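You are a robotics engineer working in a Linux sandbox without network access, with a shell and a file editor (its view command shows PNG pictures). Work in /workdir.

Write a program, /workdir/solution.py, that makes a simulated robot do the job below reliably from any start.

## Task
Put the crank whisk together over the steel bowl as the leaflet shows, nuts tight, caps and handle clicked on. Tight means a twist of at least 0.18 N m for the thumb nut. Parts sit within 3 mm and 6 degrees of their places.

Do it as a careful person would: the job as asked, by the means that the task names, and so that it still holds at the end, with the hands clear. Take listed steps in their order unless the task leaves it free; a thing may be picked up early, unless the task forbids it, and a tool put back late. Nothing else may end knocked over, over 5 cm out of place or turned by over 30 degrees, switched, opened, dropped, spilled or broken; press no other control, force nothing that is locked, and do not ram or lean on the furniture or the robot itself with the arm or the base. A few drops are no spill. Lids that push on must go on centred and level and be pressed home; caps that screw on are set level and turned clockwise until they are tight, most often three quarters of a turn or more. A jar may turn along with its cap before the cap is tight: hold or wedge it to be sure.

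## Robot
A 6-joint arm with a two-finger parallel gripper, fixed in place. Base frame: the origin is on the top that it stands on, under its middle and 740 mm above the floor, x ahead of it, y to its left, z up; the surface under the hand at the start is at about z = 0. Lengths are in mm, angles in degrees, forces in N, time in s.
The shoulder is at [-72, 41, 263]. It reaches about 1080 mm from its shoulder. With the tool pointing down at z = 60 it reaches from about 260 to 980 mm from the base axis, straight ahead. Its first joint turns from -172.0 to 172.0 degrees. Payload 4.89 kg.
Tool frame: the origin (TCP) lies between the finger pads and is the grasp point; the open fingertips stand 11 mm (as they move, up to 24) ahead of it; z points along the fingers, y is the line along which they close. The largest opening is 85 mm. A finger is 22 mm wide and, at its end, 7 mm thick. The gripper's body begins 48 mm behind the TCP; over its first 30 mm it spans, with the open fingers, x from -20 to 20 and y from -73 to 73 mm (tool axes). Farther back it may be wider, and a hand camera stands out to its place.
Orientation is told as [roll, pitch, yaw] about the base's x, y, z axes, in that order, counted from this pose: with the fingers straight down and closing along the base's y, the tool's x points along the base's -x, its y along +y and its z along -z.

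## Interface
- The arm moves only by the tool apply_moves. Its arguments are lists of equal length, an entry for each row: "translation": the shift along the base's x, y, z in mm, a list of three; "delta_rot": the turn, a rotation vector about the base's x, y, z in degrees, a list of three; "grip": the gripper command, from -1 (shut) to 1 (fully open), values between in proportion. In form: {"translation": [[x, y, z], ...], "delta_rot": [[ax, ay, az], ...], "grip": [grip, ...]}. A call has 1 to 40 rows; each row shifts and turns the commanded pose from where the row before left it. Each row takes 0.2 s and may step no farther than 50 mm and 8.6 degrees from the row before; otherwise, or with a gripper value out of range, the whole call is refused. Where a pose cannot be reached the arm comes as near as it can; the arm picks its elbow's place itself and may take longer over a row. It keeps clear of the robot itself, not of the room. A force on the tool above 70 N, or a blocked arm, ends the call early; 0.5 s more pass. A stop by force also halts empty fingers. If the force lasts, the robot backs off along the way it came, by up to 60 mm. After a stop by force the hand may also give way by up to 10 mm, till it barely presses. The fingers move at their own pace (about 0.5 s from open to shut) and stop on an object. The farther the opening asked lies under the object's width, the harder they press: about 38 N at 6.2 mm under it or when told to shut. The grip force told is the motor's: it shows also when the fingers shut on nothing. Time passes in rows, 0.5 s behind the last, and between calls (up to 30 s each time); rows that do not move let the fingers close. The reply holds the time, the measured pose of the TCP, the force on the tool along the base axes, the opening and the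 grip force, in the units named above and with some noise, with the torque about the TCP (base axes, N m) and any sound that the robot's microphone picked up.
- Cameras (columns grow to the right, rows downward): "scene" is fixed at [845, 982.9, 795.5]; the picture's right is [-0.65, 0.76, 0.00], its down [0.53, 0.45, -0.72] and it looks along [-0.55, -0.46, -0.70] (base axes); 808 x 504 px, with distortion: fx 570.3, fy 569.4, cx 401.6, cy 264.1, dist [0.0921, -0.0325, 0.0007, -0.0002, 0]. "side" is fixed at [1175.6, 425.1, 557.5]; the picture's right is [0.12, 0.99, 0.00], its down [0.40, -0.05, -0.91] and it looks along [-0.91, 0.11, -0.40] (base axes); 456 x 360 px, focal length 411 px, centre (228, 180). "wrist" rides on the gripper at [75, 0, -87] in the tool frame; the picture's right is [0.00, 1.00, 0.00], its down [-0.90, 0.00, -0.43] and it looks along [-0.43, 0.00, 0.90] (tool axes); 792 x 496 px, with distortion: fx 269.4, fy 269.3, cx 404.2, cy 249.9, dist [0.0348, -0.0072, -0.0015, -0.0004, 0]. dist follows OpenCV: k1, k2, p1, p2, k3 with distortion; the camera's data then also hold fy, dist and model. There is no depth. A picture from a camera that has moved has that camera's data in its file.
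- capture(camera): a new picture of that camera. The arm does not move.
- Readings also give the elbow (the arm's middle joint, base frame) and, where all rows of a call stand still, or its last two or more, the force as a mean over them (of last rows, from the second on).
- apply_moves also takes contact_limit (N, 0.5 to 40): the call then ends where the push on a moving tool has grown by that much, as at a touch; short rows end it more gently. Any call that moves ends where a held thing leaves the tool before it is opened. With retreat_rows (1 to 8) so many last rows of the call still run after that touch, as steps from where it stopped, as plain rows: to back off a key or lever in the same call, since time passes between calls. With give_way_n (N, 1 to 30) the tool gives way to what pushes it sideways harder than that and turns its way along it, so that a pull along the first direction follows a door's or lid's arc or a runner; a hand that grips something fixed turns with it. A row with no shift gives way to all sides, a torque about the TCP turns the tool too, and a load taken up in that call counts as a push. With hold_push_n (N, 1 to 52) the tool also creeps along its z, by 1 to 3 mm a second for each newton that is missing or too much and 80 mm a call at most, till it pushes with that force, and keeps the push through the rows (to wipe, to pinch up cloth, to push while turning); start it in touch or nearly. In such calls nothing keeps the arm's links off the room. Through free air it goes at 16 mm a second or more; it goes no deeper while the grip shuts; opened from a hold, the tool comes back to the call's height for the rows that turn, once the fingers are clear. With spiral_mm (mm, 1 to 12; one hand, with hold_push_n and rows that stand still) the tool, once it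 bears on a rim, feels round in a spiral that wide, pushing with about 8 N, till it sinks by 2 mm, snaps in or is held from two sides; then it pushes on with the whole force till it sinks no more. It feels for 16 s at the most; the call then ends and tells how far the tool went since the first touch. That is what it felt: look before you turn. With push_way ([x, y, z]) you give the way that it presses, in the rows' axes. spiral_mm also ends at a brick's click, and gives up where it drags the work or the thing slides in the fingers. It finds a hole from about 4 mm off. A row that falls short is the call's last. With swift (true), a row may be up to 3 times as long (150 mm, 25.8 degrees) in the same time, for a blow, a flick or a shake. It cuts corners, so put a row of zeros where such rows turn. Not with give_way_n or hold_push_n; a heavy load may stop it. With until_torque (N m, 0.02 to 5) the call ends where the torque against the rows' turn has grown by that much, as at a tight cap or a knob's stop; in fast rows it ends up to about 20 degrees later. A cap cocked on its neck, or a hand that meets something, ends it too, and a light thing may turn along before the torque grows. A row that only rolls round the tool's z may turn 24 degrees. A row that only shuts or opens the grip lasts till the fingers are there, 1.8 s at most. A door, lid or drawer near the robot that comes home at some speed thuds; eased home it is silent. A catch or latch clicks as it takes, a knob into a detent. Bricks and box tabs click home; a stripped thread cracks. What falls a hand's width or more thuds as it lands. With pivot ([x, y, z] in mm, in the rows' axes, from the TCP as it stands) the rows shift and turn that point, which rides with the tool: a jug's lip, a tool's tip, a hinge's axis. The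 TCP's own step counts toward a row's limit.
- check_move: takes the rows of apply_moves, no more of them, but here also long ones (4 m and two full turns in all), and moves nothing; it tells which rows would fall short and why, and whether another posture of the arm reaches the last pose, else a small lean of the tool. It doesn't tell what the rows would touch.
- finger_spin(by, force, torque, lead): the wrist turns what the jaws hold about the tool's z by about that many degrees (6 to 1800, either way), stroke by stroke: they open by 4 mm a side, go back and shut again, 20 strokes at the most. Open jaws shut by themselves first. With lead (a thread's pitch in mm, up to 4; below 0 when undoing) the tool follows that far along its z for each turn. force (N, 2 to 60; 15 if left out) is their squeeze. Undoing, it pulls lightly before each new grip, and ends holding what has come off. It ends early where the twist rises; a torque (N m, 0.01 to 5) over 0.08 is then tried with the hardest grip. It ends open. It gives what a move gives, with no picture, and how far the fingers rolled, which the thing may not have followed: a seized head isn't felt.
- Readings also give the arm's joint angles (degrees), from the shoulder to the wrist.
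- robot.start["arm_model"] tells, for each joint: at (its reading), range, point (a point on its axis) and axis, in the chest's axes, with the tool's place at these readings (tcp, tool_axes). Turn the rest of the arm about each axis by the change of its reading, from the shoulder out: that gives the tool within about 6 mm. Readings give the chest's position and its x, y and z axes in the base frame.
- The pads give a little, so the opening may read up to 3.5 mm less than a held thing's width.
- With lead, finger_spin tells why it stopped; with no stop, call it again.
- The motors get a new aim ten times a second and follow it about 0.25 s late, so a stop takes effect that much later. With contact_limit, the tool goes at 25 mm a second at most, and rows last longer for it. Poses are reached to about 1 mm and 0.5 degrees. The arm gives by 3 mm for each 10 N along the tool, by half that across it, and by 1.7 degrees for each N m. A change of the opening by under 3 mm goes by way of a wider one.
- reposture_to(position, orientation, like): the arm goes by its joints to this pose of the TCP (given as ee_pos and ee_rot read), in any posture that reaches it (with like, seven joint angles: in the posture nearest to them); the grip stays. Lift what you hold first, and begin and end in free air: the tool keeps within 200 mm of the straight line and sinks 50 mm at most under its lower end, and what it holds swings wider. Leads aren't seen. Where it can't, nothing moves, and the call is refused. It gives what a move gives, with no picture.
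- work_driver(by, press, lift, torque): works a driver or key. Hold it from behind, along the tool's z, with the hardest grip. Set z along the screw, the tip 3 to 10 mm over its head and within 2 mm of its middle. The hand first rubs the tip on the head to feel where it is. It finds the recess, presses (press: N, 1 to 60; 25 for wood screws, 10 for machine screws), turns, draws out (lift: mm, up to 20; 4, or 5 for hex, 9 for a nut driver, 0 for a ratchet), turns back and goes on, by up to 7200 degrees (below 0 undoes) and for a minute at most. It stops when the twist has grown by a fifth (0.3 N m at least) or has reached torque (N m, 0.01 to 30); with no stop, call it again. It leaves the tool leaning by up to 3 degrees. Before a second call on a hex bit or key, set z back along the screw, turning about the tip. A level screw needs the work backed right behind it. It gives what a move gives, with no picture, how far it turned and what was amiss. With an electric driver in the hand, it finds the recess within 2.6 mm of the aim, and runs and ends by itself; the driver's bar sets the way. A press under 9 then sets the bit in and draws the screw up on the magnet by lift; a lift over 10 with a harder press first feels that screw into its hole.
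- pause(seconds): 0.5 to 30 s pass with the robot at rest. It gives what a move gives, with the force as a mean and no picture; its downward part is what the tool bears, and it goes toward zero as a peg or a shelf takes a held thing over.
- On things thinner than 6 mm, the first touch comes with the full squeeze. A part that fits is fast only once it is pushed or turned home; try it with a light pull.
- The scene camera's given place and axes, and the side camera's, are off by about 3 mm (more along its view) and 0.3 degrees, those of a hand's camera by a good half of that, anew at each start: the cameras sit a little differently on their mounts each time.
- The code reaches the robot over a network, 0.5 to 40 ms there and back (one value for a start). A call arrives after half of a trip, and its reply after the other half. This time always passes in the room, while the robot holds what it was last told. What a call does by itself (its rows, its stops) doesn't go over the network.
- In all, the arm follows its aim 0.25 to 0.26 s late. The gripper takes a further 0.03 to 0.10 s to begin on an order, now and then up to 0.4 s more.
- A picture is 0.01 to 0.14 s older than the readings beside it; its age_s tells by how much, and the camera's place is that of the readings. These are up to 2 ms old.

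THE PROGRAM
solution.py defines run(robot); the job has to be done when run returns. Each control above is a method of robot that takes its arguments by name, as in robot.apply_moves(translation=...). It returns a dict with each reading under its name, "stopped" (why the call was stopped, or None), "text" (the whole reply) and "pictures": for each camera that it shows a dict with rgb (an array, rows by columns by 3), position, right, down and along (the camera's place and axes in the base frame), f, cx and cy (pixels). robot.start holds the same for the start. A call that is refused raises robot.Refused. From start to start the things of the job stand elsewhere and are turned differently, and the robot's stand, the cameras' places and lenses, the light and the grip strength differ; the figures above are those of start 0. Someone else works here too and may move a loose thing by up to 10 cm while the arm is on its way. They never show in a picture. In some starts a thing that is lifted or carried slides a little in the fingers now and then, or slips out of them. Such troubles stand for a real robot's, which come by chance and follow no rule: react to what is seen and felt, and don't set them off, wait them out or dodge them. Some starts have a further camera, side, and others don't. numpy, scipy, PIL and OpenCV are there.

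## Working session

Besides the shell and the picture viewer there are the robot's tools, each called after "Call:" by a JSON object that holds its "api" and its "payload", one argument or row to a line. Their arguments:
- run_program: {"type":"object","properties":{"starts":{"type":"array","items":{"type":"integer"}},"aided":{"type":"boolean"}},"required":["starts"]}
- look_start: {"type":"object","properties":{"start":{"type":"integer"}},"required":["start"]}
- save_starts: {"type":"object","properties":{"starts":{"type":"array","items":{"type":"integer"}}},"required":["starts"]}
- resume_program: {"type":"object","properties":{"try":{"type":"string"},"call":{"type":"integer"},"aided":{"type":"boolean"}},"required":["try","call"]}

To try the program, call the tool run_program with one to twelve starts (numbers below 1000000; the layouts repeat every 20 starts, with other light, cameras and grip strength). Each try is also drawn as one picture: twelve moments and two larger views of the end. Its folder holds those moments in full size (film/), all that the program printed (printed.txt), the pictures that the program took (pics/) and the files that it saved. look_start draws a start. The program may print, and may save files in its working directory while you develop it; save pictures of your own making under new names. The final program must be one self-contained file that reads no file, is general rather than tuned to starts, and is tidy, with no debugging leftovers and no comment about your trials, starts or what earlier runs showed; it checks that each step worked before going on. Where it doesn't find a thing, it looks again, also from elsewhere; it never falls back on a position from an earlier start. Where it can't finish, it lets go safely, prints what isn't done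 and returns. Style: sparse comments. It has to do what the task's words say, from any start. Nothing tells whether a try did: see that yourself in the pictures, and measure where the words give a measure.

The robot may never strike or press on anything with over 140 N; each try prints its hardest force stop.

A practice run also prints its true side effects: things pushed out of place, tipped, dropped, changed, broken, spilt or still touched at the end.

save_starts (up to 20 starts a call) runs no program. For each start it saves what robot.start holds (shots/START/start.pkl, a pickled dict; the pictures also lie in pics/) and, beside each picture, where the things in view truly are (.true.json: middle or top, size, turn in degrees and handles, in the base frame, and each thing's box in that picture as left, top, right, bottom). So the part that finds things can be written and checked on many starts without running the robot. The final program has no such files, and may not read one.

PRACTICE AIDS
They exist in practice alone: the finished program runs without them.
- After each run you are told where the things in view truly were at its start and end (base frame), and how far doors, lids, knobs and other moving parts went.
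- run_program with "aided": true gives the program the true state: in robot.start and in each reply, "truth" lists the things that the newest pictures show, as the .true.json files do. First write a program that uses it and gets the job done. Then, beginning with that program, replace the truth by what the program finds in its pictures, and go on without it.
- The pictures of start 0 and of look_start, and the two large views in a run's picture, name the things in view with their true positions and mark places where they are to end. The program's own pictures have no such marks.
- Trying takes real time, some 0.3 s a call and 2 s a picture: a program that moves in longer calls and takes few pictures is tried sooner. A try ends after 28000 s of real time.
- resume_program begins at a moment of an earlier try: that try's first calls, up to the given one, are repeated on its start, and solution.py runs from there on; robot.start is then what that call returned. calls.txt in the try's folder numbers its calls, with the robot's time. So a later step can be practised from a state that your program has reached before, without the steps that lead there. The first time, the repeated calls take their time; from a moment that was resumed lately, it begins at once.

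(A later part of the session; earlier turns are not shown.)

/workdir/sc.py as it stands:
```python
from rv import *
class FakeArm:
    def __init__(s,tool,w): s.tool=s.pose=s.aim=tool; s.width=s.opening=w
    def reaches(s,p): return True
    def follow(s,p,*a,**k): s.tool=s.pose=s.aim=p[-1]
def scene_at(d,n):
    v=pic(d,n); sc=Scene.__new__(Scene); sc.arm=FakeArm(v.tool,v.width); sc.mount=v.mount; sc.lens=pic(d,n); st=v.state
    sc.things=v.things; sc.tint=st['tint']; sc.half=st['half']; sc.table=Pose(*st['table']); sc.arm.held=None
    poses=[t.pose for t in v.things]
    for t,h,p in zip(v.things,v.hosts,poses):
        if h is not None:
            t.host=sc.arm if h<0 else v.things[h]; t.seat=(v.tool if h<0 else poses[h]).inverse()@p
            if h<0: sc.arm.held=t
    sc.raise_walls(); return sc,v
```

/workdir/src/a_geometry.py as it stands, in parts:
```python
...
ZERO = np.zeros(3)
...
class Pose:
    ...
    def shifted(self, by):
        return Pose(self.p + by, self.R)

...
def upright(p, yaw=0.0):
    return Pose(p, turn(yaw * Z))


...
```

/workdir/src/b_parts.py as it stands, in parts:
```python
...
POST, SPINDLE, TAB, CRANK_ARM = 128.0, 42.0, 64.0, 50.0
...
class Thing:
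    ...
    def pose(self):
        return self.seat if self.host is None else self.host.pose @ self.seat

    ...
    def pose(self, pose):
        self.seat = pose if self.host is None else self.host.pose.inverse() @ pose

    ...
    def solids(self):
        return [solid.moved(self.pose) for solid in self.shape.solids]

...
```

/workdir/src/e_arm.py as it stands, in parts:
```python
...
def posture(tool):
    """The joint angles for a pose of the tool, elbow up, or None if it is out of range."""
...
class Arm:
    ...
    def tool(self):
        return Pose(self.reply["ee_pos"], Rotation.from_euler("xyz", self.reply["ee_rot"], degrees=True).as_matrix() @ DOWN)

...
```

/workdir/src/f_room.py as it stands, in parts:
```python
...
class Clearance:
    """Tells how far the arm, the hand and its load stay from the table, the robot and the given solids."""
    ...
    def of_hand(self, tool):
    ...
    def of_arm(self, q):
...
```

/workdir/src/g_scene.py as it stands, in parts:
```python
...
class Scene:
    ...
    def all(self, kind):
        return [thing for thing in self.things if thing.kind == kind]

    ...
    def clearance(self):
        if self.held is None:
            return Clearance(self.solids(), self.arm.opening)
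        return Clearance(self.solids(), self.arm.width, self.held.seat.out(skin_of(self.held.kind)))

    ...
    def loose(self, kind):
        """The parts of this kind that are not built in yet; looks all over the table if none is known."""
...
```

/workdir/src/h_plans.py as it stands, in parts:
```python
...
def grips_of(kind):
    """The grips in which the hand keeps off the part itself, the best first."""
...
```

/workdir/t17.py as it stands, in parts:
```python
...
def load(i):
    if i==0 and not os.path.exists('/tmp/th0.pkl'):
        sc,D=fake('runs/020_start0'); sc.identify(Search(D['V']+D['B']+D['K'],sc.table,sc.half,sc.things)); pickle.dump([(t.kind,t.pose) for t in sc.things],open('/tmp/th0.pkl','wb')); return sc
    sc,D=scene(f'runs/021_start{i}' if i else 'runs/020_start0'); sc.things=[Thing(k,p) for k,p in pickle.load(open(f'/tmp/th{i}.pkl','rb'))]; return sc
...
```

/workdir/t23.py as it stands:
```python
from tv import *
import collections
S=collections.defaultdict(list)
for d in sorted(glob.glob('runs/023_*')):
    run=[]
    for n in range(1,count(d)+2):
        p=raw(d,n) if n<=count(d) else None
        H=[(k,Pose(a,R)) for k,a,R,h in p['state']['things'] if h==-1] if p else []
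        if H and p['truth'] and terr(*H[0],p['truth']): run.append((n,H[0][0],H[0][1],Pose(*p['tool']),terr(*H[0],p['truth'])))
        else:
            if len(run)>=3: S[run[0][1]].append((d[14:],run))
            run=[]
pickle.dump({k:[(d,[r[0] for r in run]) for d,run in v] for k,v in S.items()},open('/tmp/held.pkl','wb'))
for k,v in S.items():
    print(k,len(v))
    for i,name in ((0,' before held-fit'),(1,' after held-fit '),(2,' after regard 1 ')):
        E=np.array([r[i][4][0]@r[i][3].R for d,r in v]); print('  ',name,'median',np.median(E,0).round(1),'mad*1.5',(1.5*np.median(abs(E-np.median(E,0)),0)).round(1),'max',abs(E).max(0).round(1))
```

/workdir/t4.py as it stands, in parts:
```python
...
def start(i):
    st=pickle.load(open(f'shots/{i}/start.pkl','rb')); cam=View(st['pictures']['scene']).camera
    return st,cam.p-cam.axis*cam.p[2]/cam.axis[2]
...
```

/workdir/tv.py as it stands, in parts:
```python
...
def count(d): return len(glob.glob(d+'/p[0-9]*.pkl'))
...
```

View /workdir/v/a.png

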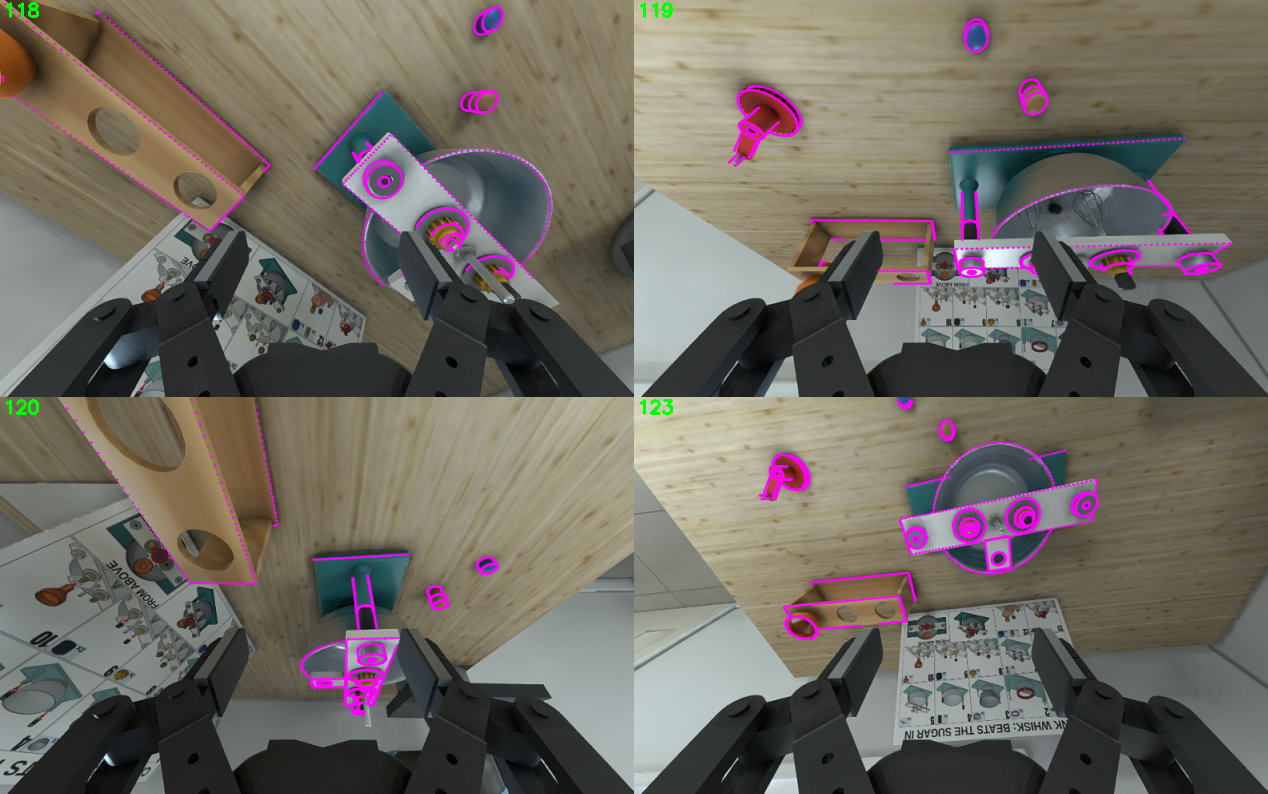

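```bash
cd /workdir
python3 - <<'EOF'
from tv import *
d='runs/023_start14'; sc,v=scene_at(d,59); st=sc.all('stand')[0]; t=sc.loose('nut')[0]
for side in (-1,1):
    goal=st.pose@Pose([side*POST,0,145]); g=grips_of('nut')[0]; C=Clearance(sc.solids(t),38); print(goal.p)
    for yaw in range(0,360,30):
        T=goal@upright(ZERO,yaw)@g.tool; q=posture(T); print(yaw,q,q is not None and (round(C.of_hand(T),1),round(C.of_arm(q),1)))
    break
for s,n in ((0,34),(2,60)):
    d=f'runs/023_start{s}'; n=count(d); sc,v=scene_at(d,n); T=v.tool.shifted((420-v.tool.p[2])*Z); q=posture(T); print(s,T.p,q,q is not None and (sc.clearance().of_hand(T),sc.clearance().of_arm(q)))
EOF
tail -3 runs/023_start0/replies.txt | cut -c1-330;  tail -1 runs/023_start2/replies.txt | cut -c1-330; grep -h "short" runs/023_start*/log.txt | cut -c1-250 | head -5; grep -h -o "joints allow[^|]*" runs/023_start14/replies.txt | sort | uniq -c | sort -rn | head -3; python3 -c "
import pickle; s=pickle.load(open('shots/3/start.pkl','rb')); print([(j['range']) for j in s['arm_model']['joints']] if 'joints' in s['arm_model'] else s['arm_model'])"
```

```text
[567.92 124.42 145.  ]
0 None False
30 [ -1.08  15.07 116.12 131.19  90.   148.92] (3.3, 32.0)
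60 [ -1.08  15.07 116.12 131.19  90.   118.92] (3.3, 32.0)
90 [ -1.08  15.07 116.12 131.19  90.    88.92] (3.3, 32.0)
120 [ -1.08  15.07 116.12 131.19  90.    58.92] (3.3, 32.0)
150 [ -1.08  15.07 116.12 131.19  90.    28.92] (3.3, 32.0)
180 [ -1.08  15.07 116.12 131.19  90.    -1.08] (3.3, 32.0)
210 [ -1.08  15.07 116.12 131.19  90.   -31.08] (3.3, 32.0)
240 [ -1.08  15.07 116.12 131.19  90.   -61.08] (3.3, 32.0)
270 [ -1.08  15.07 116.12 131.19  90.   -91.08] (3.3, 32.0)
300 [  -1.08   15.07  116.12  131.19   90.   -121.08] (3.3, 32.0)
330 [  -1.08   15.07  116.12  131.19   90.   -151.08] (3.3, 32.0)
0 [-259.6  397.9  420. ] [119.81  -8.02 110.04 123.7  103.01  27.61] (36.0, -18.897972106933594)
2 [ 755.6 -373.6  420. ] None False
67 time_s: 239.3 | ee_pos: [-260.0, 397.6, 420.2] | ee_rot: [-0.8, -25.1, 90.0] | force: [0.5, -0.4, -1.3] | mean force: [0.34, -0.11, -0.29] | ft_torque: [0.02, 0.02, 0.0] | grip_width: 85.5 | gripper_force: 0.0 | joint angles: [119.8, -8.1, 0.0, 110.1, 123.7, 102.9, 27.5] | elbow: [81.8, -57.8, 682.1] | joints allow a turn abo
68 time_s: 240.6 | ee_pos: [-260.0, 397.6, 420.2] | ee_rot: [-0.8, -25.1, 90.0] | force: [0.0, -0.4, -0.3] | mean force: [-0.13, -0.26, -0.18] | ft_torque: [-0.01, 0.0, 0.01] | grip_width: 85.5 | gripper_force: 0.0 | joint angles: [119.8, -8.1, 0.0, 110.1, 123.7, 102.9, 27.5] | elbow: [81.8, -57.8, 682.1] | joints allow a turn a
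69 time_s: 241.8 | ee_pos: [-259.9, 397.6, 420.2] | ee_rot: [-0.8, -25.1, 90.0] | force: [0.8, 0.6, 1.0] | mean force: [0.05, 0.07, 0.22] | ft_torque: [-0.02, 0.01, -0.02] | grip_width: 85.5 | gripper_force: 0.1 | joint angles: [119.8, -8.1, 0.0, 110.1, 123.7, 102.9, 27.5] | elbow: [81.8, -57.8, 682.1] | joints allow a turn abou
152 time_s: 442.1 | ee_pos: [756.9, -373.4, 420.4] | ee_rot: [0.0, -25.3, -135.0] | force: [0.6, 0.1, 0.7] | mean force: [0.07, -0.06, -0.02] | ft_torque: [0.03, -0.01, -0.02] | grip_width: 85.3 | gripper_force: 0.0 | joint angles: [-30.6, 57.2, 0.0, 9.1, 59.6, 114.5, 105.8] | elbow: [371.2, -176.6, 492.6] | joints allow a turn 
TROUBLE the arm stopped on its way (it fell short)
TROUBLE the arm stopped on its way (it fell short)
TROUBLE the arm stopped on its way (it fell short)
TROUBLE the arm stopped on its way (it fell short)
TROUBLE the arm stopped on its way (it fell short)
    811 joints allow a turn about the tool's z of: [170.0, -180.0] 
     48 joints allow a turn about the tool's z of: [170.0, -170.0] 
     31 joints allow a turn about the tool's z of: [150.0, -190.0] 
{'at': [-5.83, -12.99, 0.0, 127.09, 114.09, 89.99, -5.81], 'range': [[-170.0, 170.0], [-95.0, 112.0], [0.0, 0.0], [2.0, 164.0], [-66.0, 273.0], [-170.0, 170.0], [-175.0, 175.0]], 'point': [[60.0, 0.0, 0.0], [74.0, 137.3, 0.0], [74.0, 137.3, 0.0], [-34.3, 16.7, 414.2], [321.7, -19.7, 254.1], [334.6, 106.7, 254.1], [434.0, 96.5, 154.1]], 'axis': [[0.0, 0.0, 1.0], [0.1016, 0.9948, 0.0], [0.0, 0.0, 0.0], [0.1016, 0.9948, 0.0], [-0.1016, -0.9948, 0.0], [-0.9948, 0.1016, 0.0], [0.0, 0.0001, -1.0]], 'slides': [False, False, False, False, False, False, False], 'tcp': [434.0, 96.5, 12.1], 'tool_axes': [[-1.0, 0.0003, 0.0], [0.0003, 1.0, 0.0001], [0.0, 0.0001, -1.0]]}
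```

```bash
cd /workdir && ls && wc -l src/*.py
```

```text
__pycache__
build.py
cal.py
dev.py
ev.py
exp_rest.py
geo.py
leaf.py
lg.sh
lib0.py
lib1.py
pics
pq.sh
pr.sh
runs
rv.py
sc.py
shots
show.py
solution.py
src
start0
steps1.py
survey0.py
survey1.py
t1.py
t10.py
t11.py
t12.py
t13.py
t14.py
t15.py
t16.py
t17.py
t18.py
t19.py
t2.py
t20.py
t21.py
t22.py
t23.py
t3.py
t4.py
t5.py
t6.py
t7.py
t8.py
t9.py
topv.py
truth.py
tv.py
v
whisks.pkl
  233 src/a_geometry.py
  115 src/b_parts.py
  180 src/c_vision.py
  214 src/d_finding.py
  150 src/e_arm.py
   79 src/f_room.py
  228 src/g_scene.py
  226 src/h_plans.py
  341 src/i_job.py
   37 src/z_debug.py
 1803 total
```

```bash
cd /workdir && cat src/a_geometry.py src/b_parts.py
```

```text
"""Assembles the crank whisk over the steel bowl, in the order of the leaflet. Millimetres and degrees."""
import collections
import functools
import itertools

import cv2
import numpy as np
from scipy import ndimage
from scipy.spatial.transform import Rotation

X, Y, Z = np.eye(3)
ZERO = np.zeros(3)
DOWN = np.diag([-1.0, 1.0, -1.0])


class Trouble(Exception):
    """A step did not go as meant."""


class Lost(Trouble):
    """The held part has left the fingers."""


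# ---------------------------------------------------------------- geometry

def norm(v):
    return np.sqrt(np.einsum("...i,...i", v, v))


def cross(a, b):
    return np.array([a[1] * b[2] - a[2] * b[1], a[2] * b[0] - a[0] * b[2], a[0] * b[1] - a[1] * b[0]])


def unit(v):
    return v / np.maximum(norm(v), 1e-9)[..., None]


def turn(vector):
    return cv2.Rodrigues(np.radians(np.asarray(vector, float)))[0]


def turn_vector(matrix):
    return Rotation.from_matrix(matrix).as_rotvec(degrees=True)


def heading(angle):
    return np.array([np.cos(np.radians(angle)), np.sin(np.radians(angle)), 0.0])


def bearing(v):
    return np.degrees(np.arctan2(v[1], v[0]))


def angle_between(a, b):
    return np.degrees(np.arccos(np.clip(a @ b, -1, 1)))


def wrap(angle, period=360):
    return (angle + period / 2) % period - period / 2


def flat(v):
    return v * (X + Y)


class Pose:
    def __init__(self, p=ZERO, R=np.eye(3)):
        self.p, self.R = np.array(p, float), np.array(R, float)

    def __matmul__(self, other):
        return Pose(self.out(other.p), self.R @ other.R)

    def inverse(self):
        return Pose(-self.p @ self.R, self.R.T)

    def out(self, points):
        return np.asarray(points) @ self.R.T + self.p

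    def into(self, points):
        return (np.asarray(points) - self.p) @ self.R

    def shifted(self, by):
        return Pose(self.p + by, self.R)

    def nudged(self, twist):
        return Pose(self.p + twist[:3], turn(twist[3:]) @ self.R)

    def toward(self, other, share):
        return self.nudged(share * np.r_[other.p - self.p, turn_vector(other.R @ self.R.T)])

    @property
    def axis(self):
        return self.R[:, 2]

    @property
    def yaw(self):
        return bearing(self.R[:, 0])

    @property
    def tilt(self):
        return angle_between(self.axis, Z)


def upright(p, yaw=0.0):
    return Pose(p, turn(yaw * Z))


def along(p, axis):
    x = unit(cross(Y if abs(axis[1]) < 0.9 else X, axis))
    return Pose(p, np.c_[x, cross(axis, x), axis])


def tool_pose(p, yaw, lean=0.0):
    """Fingers down, the camera behind as seen along yaw; lean tips the fingers forward."""
    return Pose(p, turn(yaw * Z) @ turn(-lean * Y) @ DOWN)


class Solid:
    """A box, or a cylinder along its z, given by its half sizes."""

    def __init__(self, pose, half, round_):
        self.pose, self.half, self.round = pose, np.array(half, float), round_

    def moved(self, pose):
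        return Solid(pose @ self.pose, self.half, self.round)

    def hides(self, points, eye):
        o = self.pose.into(eye)
        d = self.pose.into(points) - o + 1e-9
        t = np.sort([(-self.half - o) / d, (self.half - o) / d], axis=0)
        enter, leave = t[0].max(-1), t[1].min(-1)
        if self.round:
            a, b = (d[..., :2] ** 2).sum(-1), d[..., :2] @ o[:2]
            root = np.sqrt(np.maximum(b * b - a * (o[:2] @ o[:2] - self.half[0] ** 2), 0))
            enter, leave = np.maximum(enter, (-b - root) / a), np.minimum(leave, (-b + root) / a)
        return (enter < leave) & (enter < 1) & (leave > 0)

    def skin(self, gap):
        """Points over the surface, no farther apart than gap."""
        x, y, z = (np.linspace(-h, h, int(np.ceil(2 * h / gap)) + 1) for h in self.half)
        if self.round:
            r = self.half[0]
            rings = [(r, h) for h in z] + [(q, h) for q in np.arange(r - gap, 0, -gap) for h in z[[0, -1]]]
            points = np.vstack([q * circle(max(6, int(6.3 * q / gap) + 1)) + h * Z for q, h in rings])
        else:
            points = np.array(list(itertools.product(x, y, z)))
            points = points[(np.abs(points) > self.half - 1e-6).any(1)]
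        return self.pose.out(points)


def circle(count):
    a = (np.arange(count) + 0.5) * 2 * np.pi / count
    return np.c_[np.cos(a), np.sin(a), np.zeros(count)]


def box(x, y, z):
    low, high = np.array([x, y, z], float).T
    return Solid(Pose((low + high) / 2), (high - low) / 2, False)


def rod(radius, z0, z1, x=0.0, y=0.0):
    return Solid(Pose([x, y, (z0 + z1) / 2]), [radius, radius, (z1 - z0) / 2], True)


class Obstacles:
    def __init__(self, solids):
        self.axes = np.float32([solid.pose.R.T for solid in solids]).reshape(-1, 3, 3)
        self.centres = self.axes @ np.float32([solid.pose.p for solid in solids]).reshape(-1, 3, 1)
        self.halves = np.float32([solid.half for solid in solids]).reshape(-1, 3, 1)
        self.round = np.array([solid.round for solid in solids], bool)

    def distances(self, points, which=slice(None)):
        q, round_ = np.abs(self.axes[which] @ np.float32(points).T - self.centres[which]), self.round[which]
        q[round_, 0] = np.sqrt(q[round_, 0] ** 2 + q[round_, 1] ** 2)
        q[round_, 1] = -1e3
        q -= self.halves[which]
        return np.sqrt((np.maximum(q, 0) ** 2).sum(1)) + np.minimum(q.max(1), 0)

    def gap(self, points, radii=0.0, far=40.0):
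        """The least distance of these balls from the solids, up to far."""
        middle = points[::max(len(points) // 16, 1)].mean(0)
        near = self.distances(middle[None])[:, 0] < (norm(points - middle) + radii).max() + far
        return float((self.distances(points, near) - radii).min(initial=far)) if near.any() else far


def hidden_by(solids, points, eye):
    hidden = np.zeros(np.shape(points)[:-1], bool)
    for solid in solids:
        hidden |= solid.hides(points, eye)
    return hidden


def rim(radius, z, face=1, x=0.0, y=0.0, hole=False):
    """Edge samples of a circle: place, tangent and the normals of the two faces that meet there."""
    out = circle(int(np.clip(4 * radius, 24, 120)))
    return np.stack([radius * out + [x, y, z], np.cross(Z, out), face * Z + 0 * out, -out if hole else out], 1)


def ridge(a, b, first, second):
    a, b = np.array(a, float), np.array(b, float)
    count = int(np.clip(norm(b - a) / 3, 4, 50))
    return np.array([[a + (b - a) * (i + 0.5) / count, unit(b - a), first, second] for i in range(count)])


def top_ridges(x, y, z):
    return np.vstack([ridge([x[0], v, z], [x[1], v, z], Z, s * Y) for v, s in zip(y, (-1, 1))]
                     + [ridge([u, y[0], z], [u, y[1], z], Z, s * X) for u, s in zip(x, (-1, 1))])


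class Shape:
    """Solids for clearance and hiding; edges and the flanks of rods for fitting to pictures."""

    def __init__(self, solids, edges=(), flanks=(), cover=None):
        self.solids, self.flanks = solids, flanks
        self.cover = solids if cover is None else cover
        self.edges = np.vstack(edges) if len(edges) else np.zeros((0, 4, 3))

    def outline(self, eye, creases):
        """Places, tangents and outward directions of the edges seen from eye, in the shape's axes."""
        place, tangent, first, second = self.edges.transpose(1, 0, 2)
        sight = unit(eye - place)
        a, b = (first * sight).sum(1), (second * sight).sum(1)
        keep = (a * b < 0) | (creases & (a > 0) & (b > 0))
        parts = [np.stack([place, tangent, unit(first + second)], 1)[keep]]
        for flank in self.flanks:
            offset, radius, half = flat(eye - flank.pose.p), flank.half[0], flank.half[2]
            if norm(offset) > 1.5 * radius:
                for side in (-1, 1):
                    out = heading(bearing(offset) + side * np.degrees(np.arccos(radius / norm(offset))))
                    count = max(3, int(half))
                    parts.append(np.array([[flank.pose.p + radius * out + h * Z, Z, out]
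                                           for h in (np.arange(count) + 0.5) / count * 2 * half - half]))
        return np.vstack(parts).transpose(1, 0, 2)


# ---------------------------------------------------------------- the parts and the hand

POST, SPINDLE, TAB, CRANK_ARM = 128.0, 42.0, 64.0, 50.0


def turned(*sections, hole=0.0):
    """A round part from its sections: radius, bottom, top."""
    rods = [rod(*section) for section in sections]
    edges = [rim(r, z, face) for r, low, high in sections for z, face in ((low, -1), (high, 1))]
    if hole:
        edges.append(rim(hole, sections[-1][2], hole=True))
    return Shape(rods, edges, rods)


def both(make):
    return [item for side in (-1, 1) for item in make(side)]


STAND_RODS = both(lambda s: [rod(11, 30, 93, s * POST), rod(4, 93, 158, s * POST)])
CRANK_RODS = [rod(10.6, 10, 45), rod(3, 45, 63, CRANK_ARM)]
RACK_ENDS = both(lambda s: [box((s * 119 - 5, s * 119 + 5), (-33, 33), (8, 104))])
SHEET = Pose(ZERO, turn(59.5 * X))
SHAPES = {
    "stand": Shape(
        [box((-155, 155), (-70, 70), (0, 18)), rod(63, 18, 23), *both(lambda s: [rod(15, 18, 30, s * POST)]), *STAND_RODS],
        [top_ridges((-154.5, 154.5), (-69.5, 69.5), 16.5), *both(lambda s: [rim(11, 93, x=s * POST)])], STAND_RODS),
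    "ring": Shape([rod(56, 0, 11)], [rim(56, 11), rim(56, 0, -1), rim(44, 11, hole=True)], [rod(56, 0, 11)]),
    "bowl": Shape([rod(44, 0, 12), rod(75, 12, 30), rod(88, 30, 55), rod(100, 55, 103)], [rim(101, 102)],
                  cover=[rod(62, 12, 30), rod(80, 30, 55), rod(88, 55, 80), rod(94, 80, 102)]),
    "spacer": turned((11, 0, 40), hole=4.5),
    "bridge": Shape(
        [box((-147, 147), (-29, 29), (0, 12)), box((-20, 20), (29, 84), (0, 12)), rod(9, 12, 16), rod(4, 16, 73)],
        [top_ridges((-147, 147), (-29, 29), 12), top_ridges((-20, 20), (28, 84), 12), rim(11.5, 12, y=TAB, hole=True),
         *both(lambda s: [rim(5, 12, x=s * POST, hole=True), rim(21.25, 12, x=s * SPINDLE, hole=True)])]),
    "nut": turned((14.7, 4, 16), hole=4.4),
    "whisk": Shape([rod(17.5, -99, -72), rod(11, -72, -55), rod(4.5, -55, -12), rod(20.5, -12, 0), rod(25, 0, 4), rod(4, 4, 32)],
                   [rim(25, 0, -1), rim(25, 4), rim(20.5, -8, -1), rim(16.5, -12, -1)],
                   [rod(25, 0, 4), rod(20.5, -8, 0), rod(2.6, -28, -12), rod(3.6, -39, -28), rod(3.7, 4, 22), rod(3, 22, 32)],
                   [rod(2.6, -39, -12), rod(16.5, -12, -8), rod(20.5, -8, 0), rod(25, 0, 4), rod(3, 4, 32)]),
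    "gear": turned((14.3, 0, 10), (9, 10, 18), hole=4.1),
    "cap": turned((8, 0, 12.2)),
    "funnel": Shape([rod(11, 0, 26), rod(21, 26, 38), rod(29, 38, 63)], [rim(29, 63), rim(10.5, 0, -1)],
                    [rod(29, 52, 63), rod(10.8, 2, 22)], [rod(10.5, 0, 28), rod(14, 28, 38), rod(20, 38, 51), rod(29, 51, 63)]),
    "crank": Shape([rod(29, 0, 10), box((0, 56.5), (-7, 7), (37, 45)), *CRANK_RODS],
                   [rim(29, 10), rim(29, 0, -1), rim(10.6, 45), rim(4.5, 45, hole=True),
                    *both(lambda s: [ridge([10, 7 * s, 45], [50, 7 * s, 45], Z, s * Y),
                                     ridge([10, 7 * s, 37], [50, 7 * s, 37], -Z, s * Y)])], CRANK_RODS),
    "handle": turned((11, 0, 19), (11.7, 19, 33.5)),
    "blue cap": turned((10.5, 0, 14.2)),
    "rack": Shape([box((-124, 124), (-33, 33), (104, 112)), box((-124, 124), (-40, 40), (0, 8)), *RACK_ENDS],
                  [top_ridges((-124, 124), (-33, 33), 112), top_ridges((-124, 124), (-40, 40), 8)]),
    "leaflet": Shape([box((-218, 218), (0, 308), (-10, 8)).moved(SHEET), box((-218, 218), (0, 195), (0, 3))]),
}


class Thing:
    """A thing on the table, or on its host once it is built in."""

    def __init__(self, kind, pose, score=1.0):
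        self.kind, self.shape, self.score = kind, SHAPES[kind], score
        self.host, self.seat = None, pose

    @property
    def pose(self):
        return self.seat if self.host is None else self.host.pose @ self.seat

    @pose.setter
    def pose(self, pose):
        self.seat = pose if self.host is None else self.host.pose.inverse() @ pose

    def hand_over(self, host):
        pose, self.host = self.pose, host
        self.pose = pose

    @property
    def solids(self):
        return [solid.moved(self.pose) for solid in self.shape.solids]

    @property
    def cover(self):
        return [solid.moved(self.pose) for solid in self.shape.cover]


@functools.lru_cache(maxsize=None)
def skin_of(kind):
    return np.vstack([solid.skin(5 if solid.half.max() < 35 else 14) for solid in SHAPES[kind].solids])


def tip_ahead(width):
    return np.sqrt(57.15 ** 2 - (width / 2 - 6) ** 2) - 32.85


def finger_solids(width):
    tip, half = tip_ahead(width), width / 2
    return both(lambda s: [box((-11, 11), sorted((s * half, s * (half + 8))), (tip - 9, tip)),
                           box((-11, 11), sorted((s * half, s * (half + 13))), (tip - 38, tip - 9))])


def knuckle_solids(width):
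    tip, half = tip_ahead(width), width / 2
    return [box((-20, 20), (-63 - 0.14 * width, 63 + 0.14 * width), (-95, -52)),
            *both(lambda s: [box((-14, 14), sorted((s * half, s * (half + 23))), (tip - 46, tip - 35)),
                             box((-19.5, 19.5), sorted((s * 0.5 * half, s * (0.75 * half + 43))), (-52, tip - 44))])]


HOUSING = [rod(39, -150, -88), box((-56, 70), (-17, 17), (-124, -90)), box((66, 100), (-17, 17), (-119, -84))]


@functools.lru_cache(maxsize=None)
def hand_skin(width):
    """Points on the fingers, and on the rest of the hand."""
    return (np.vstack([solid.skin(6) for solid in finger_solids(width)]),
            np.vstack([solid.skin(13) for solid in knuckle_solids(width) + HOUSING]))
```

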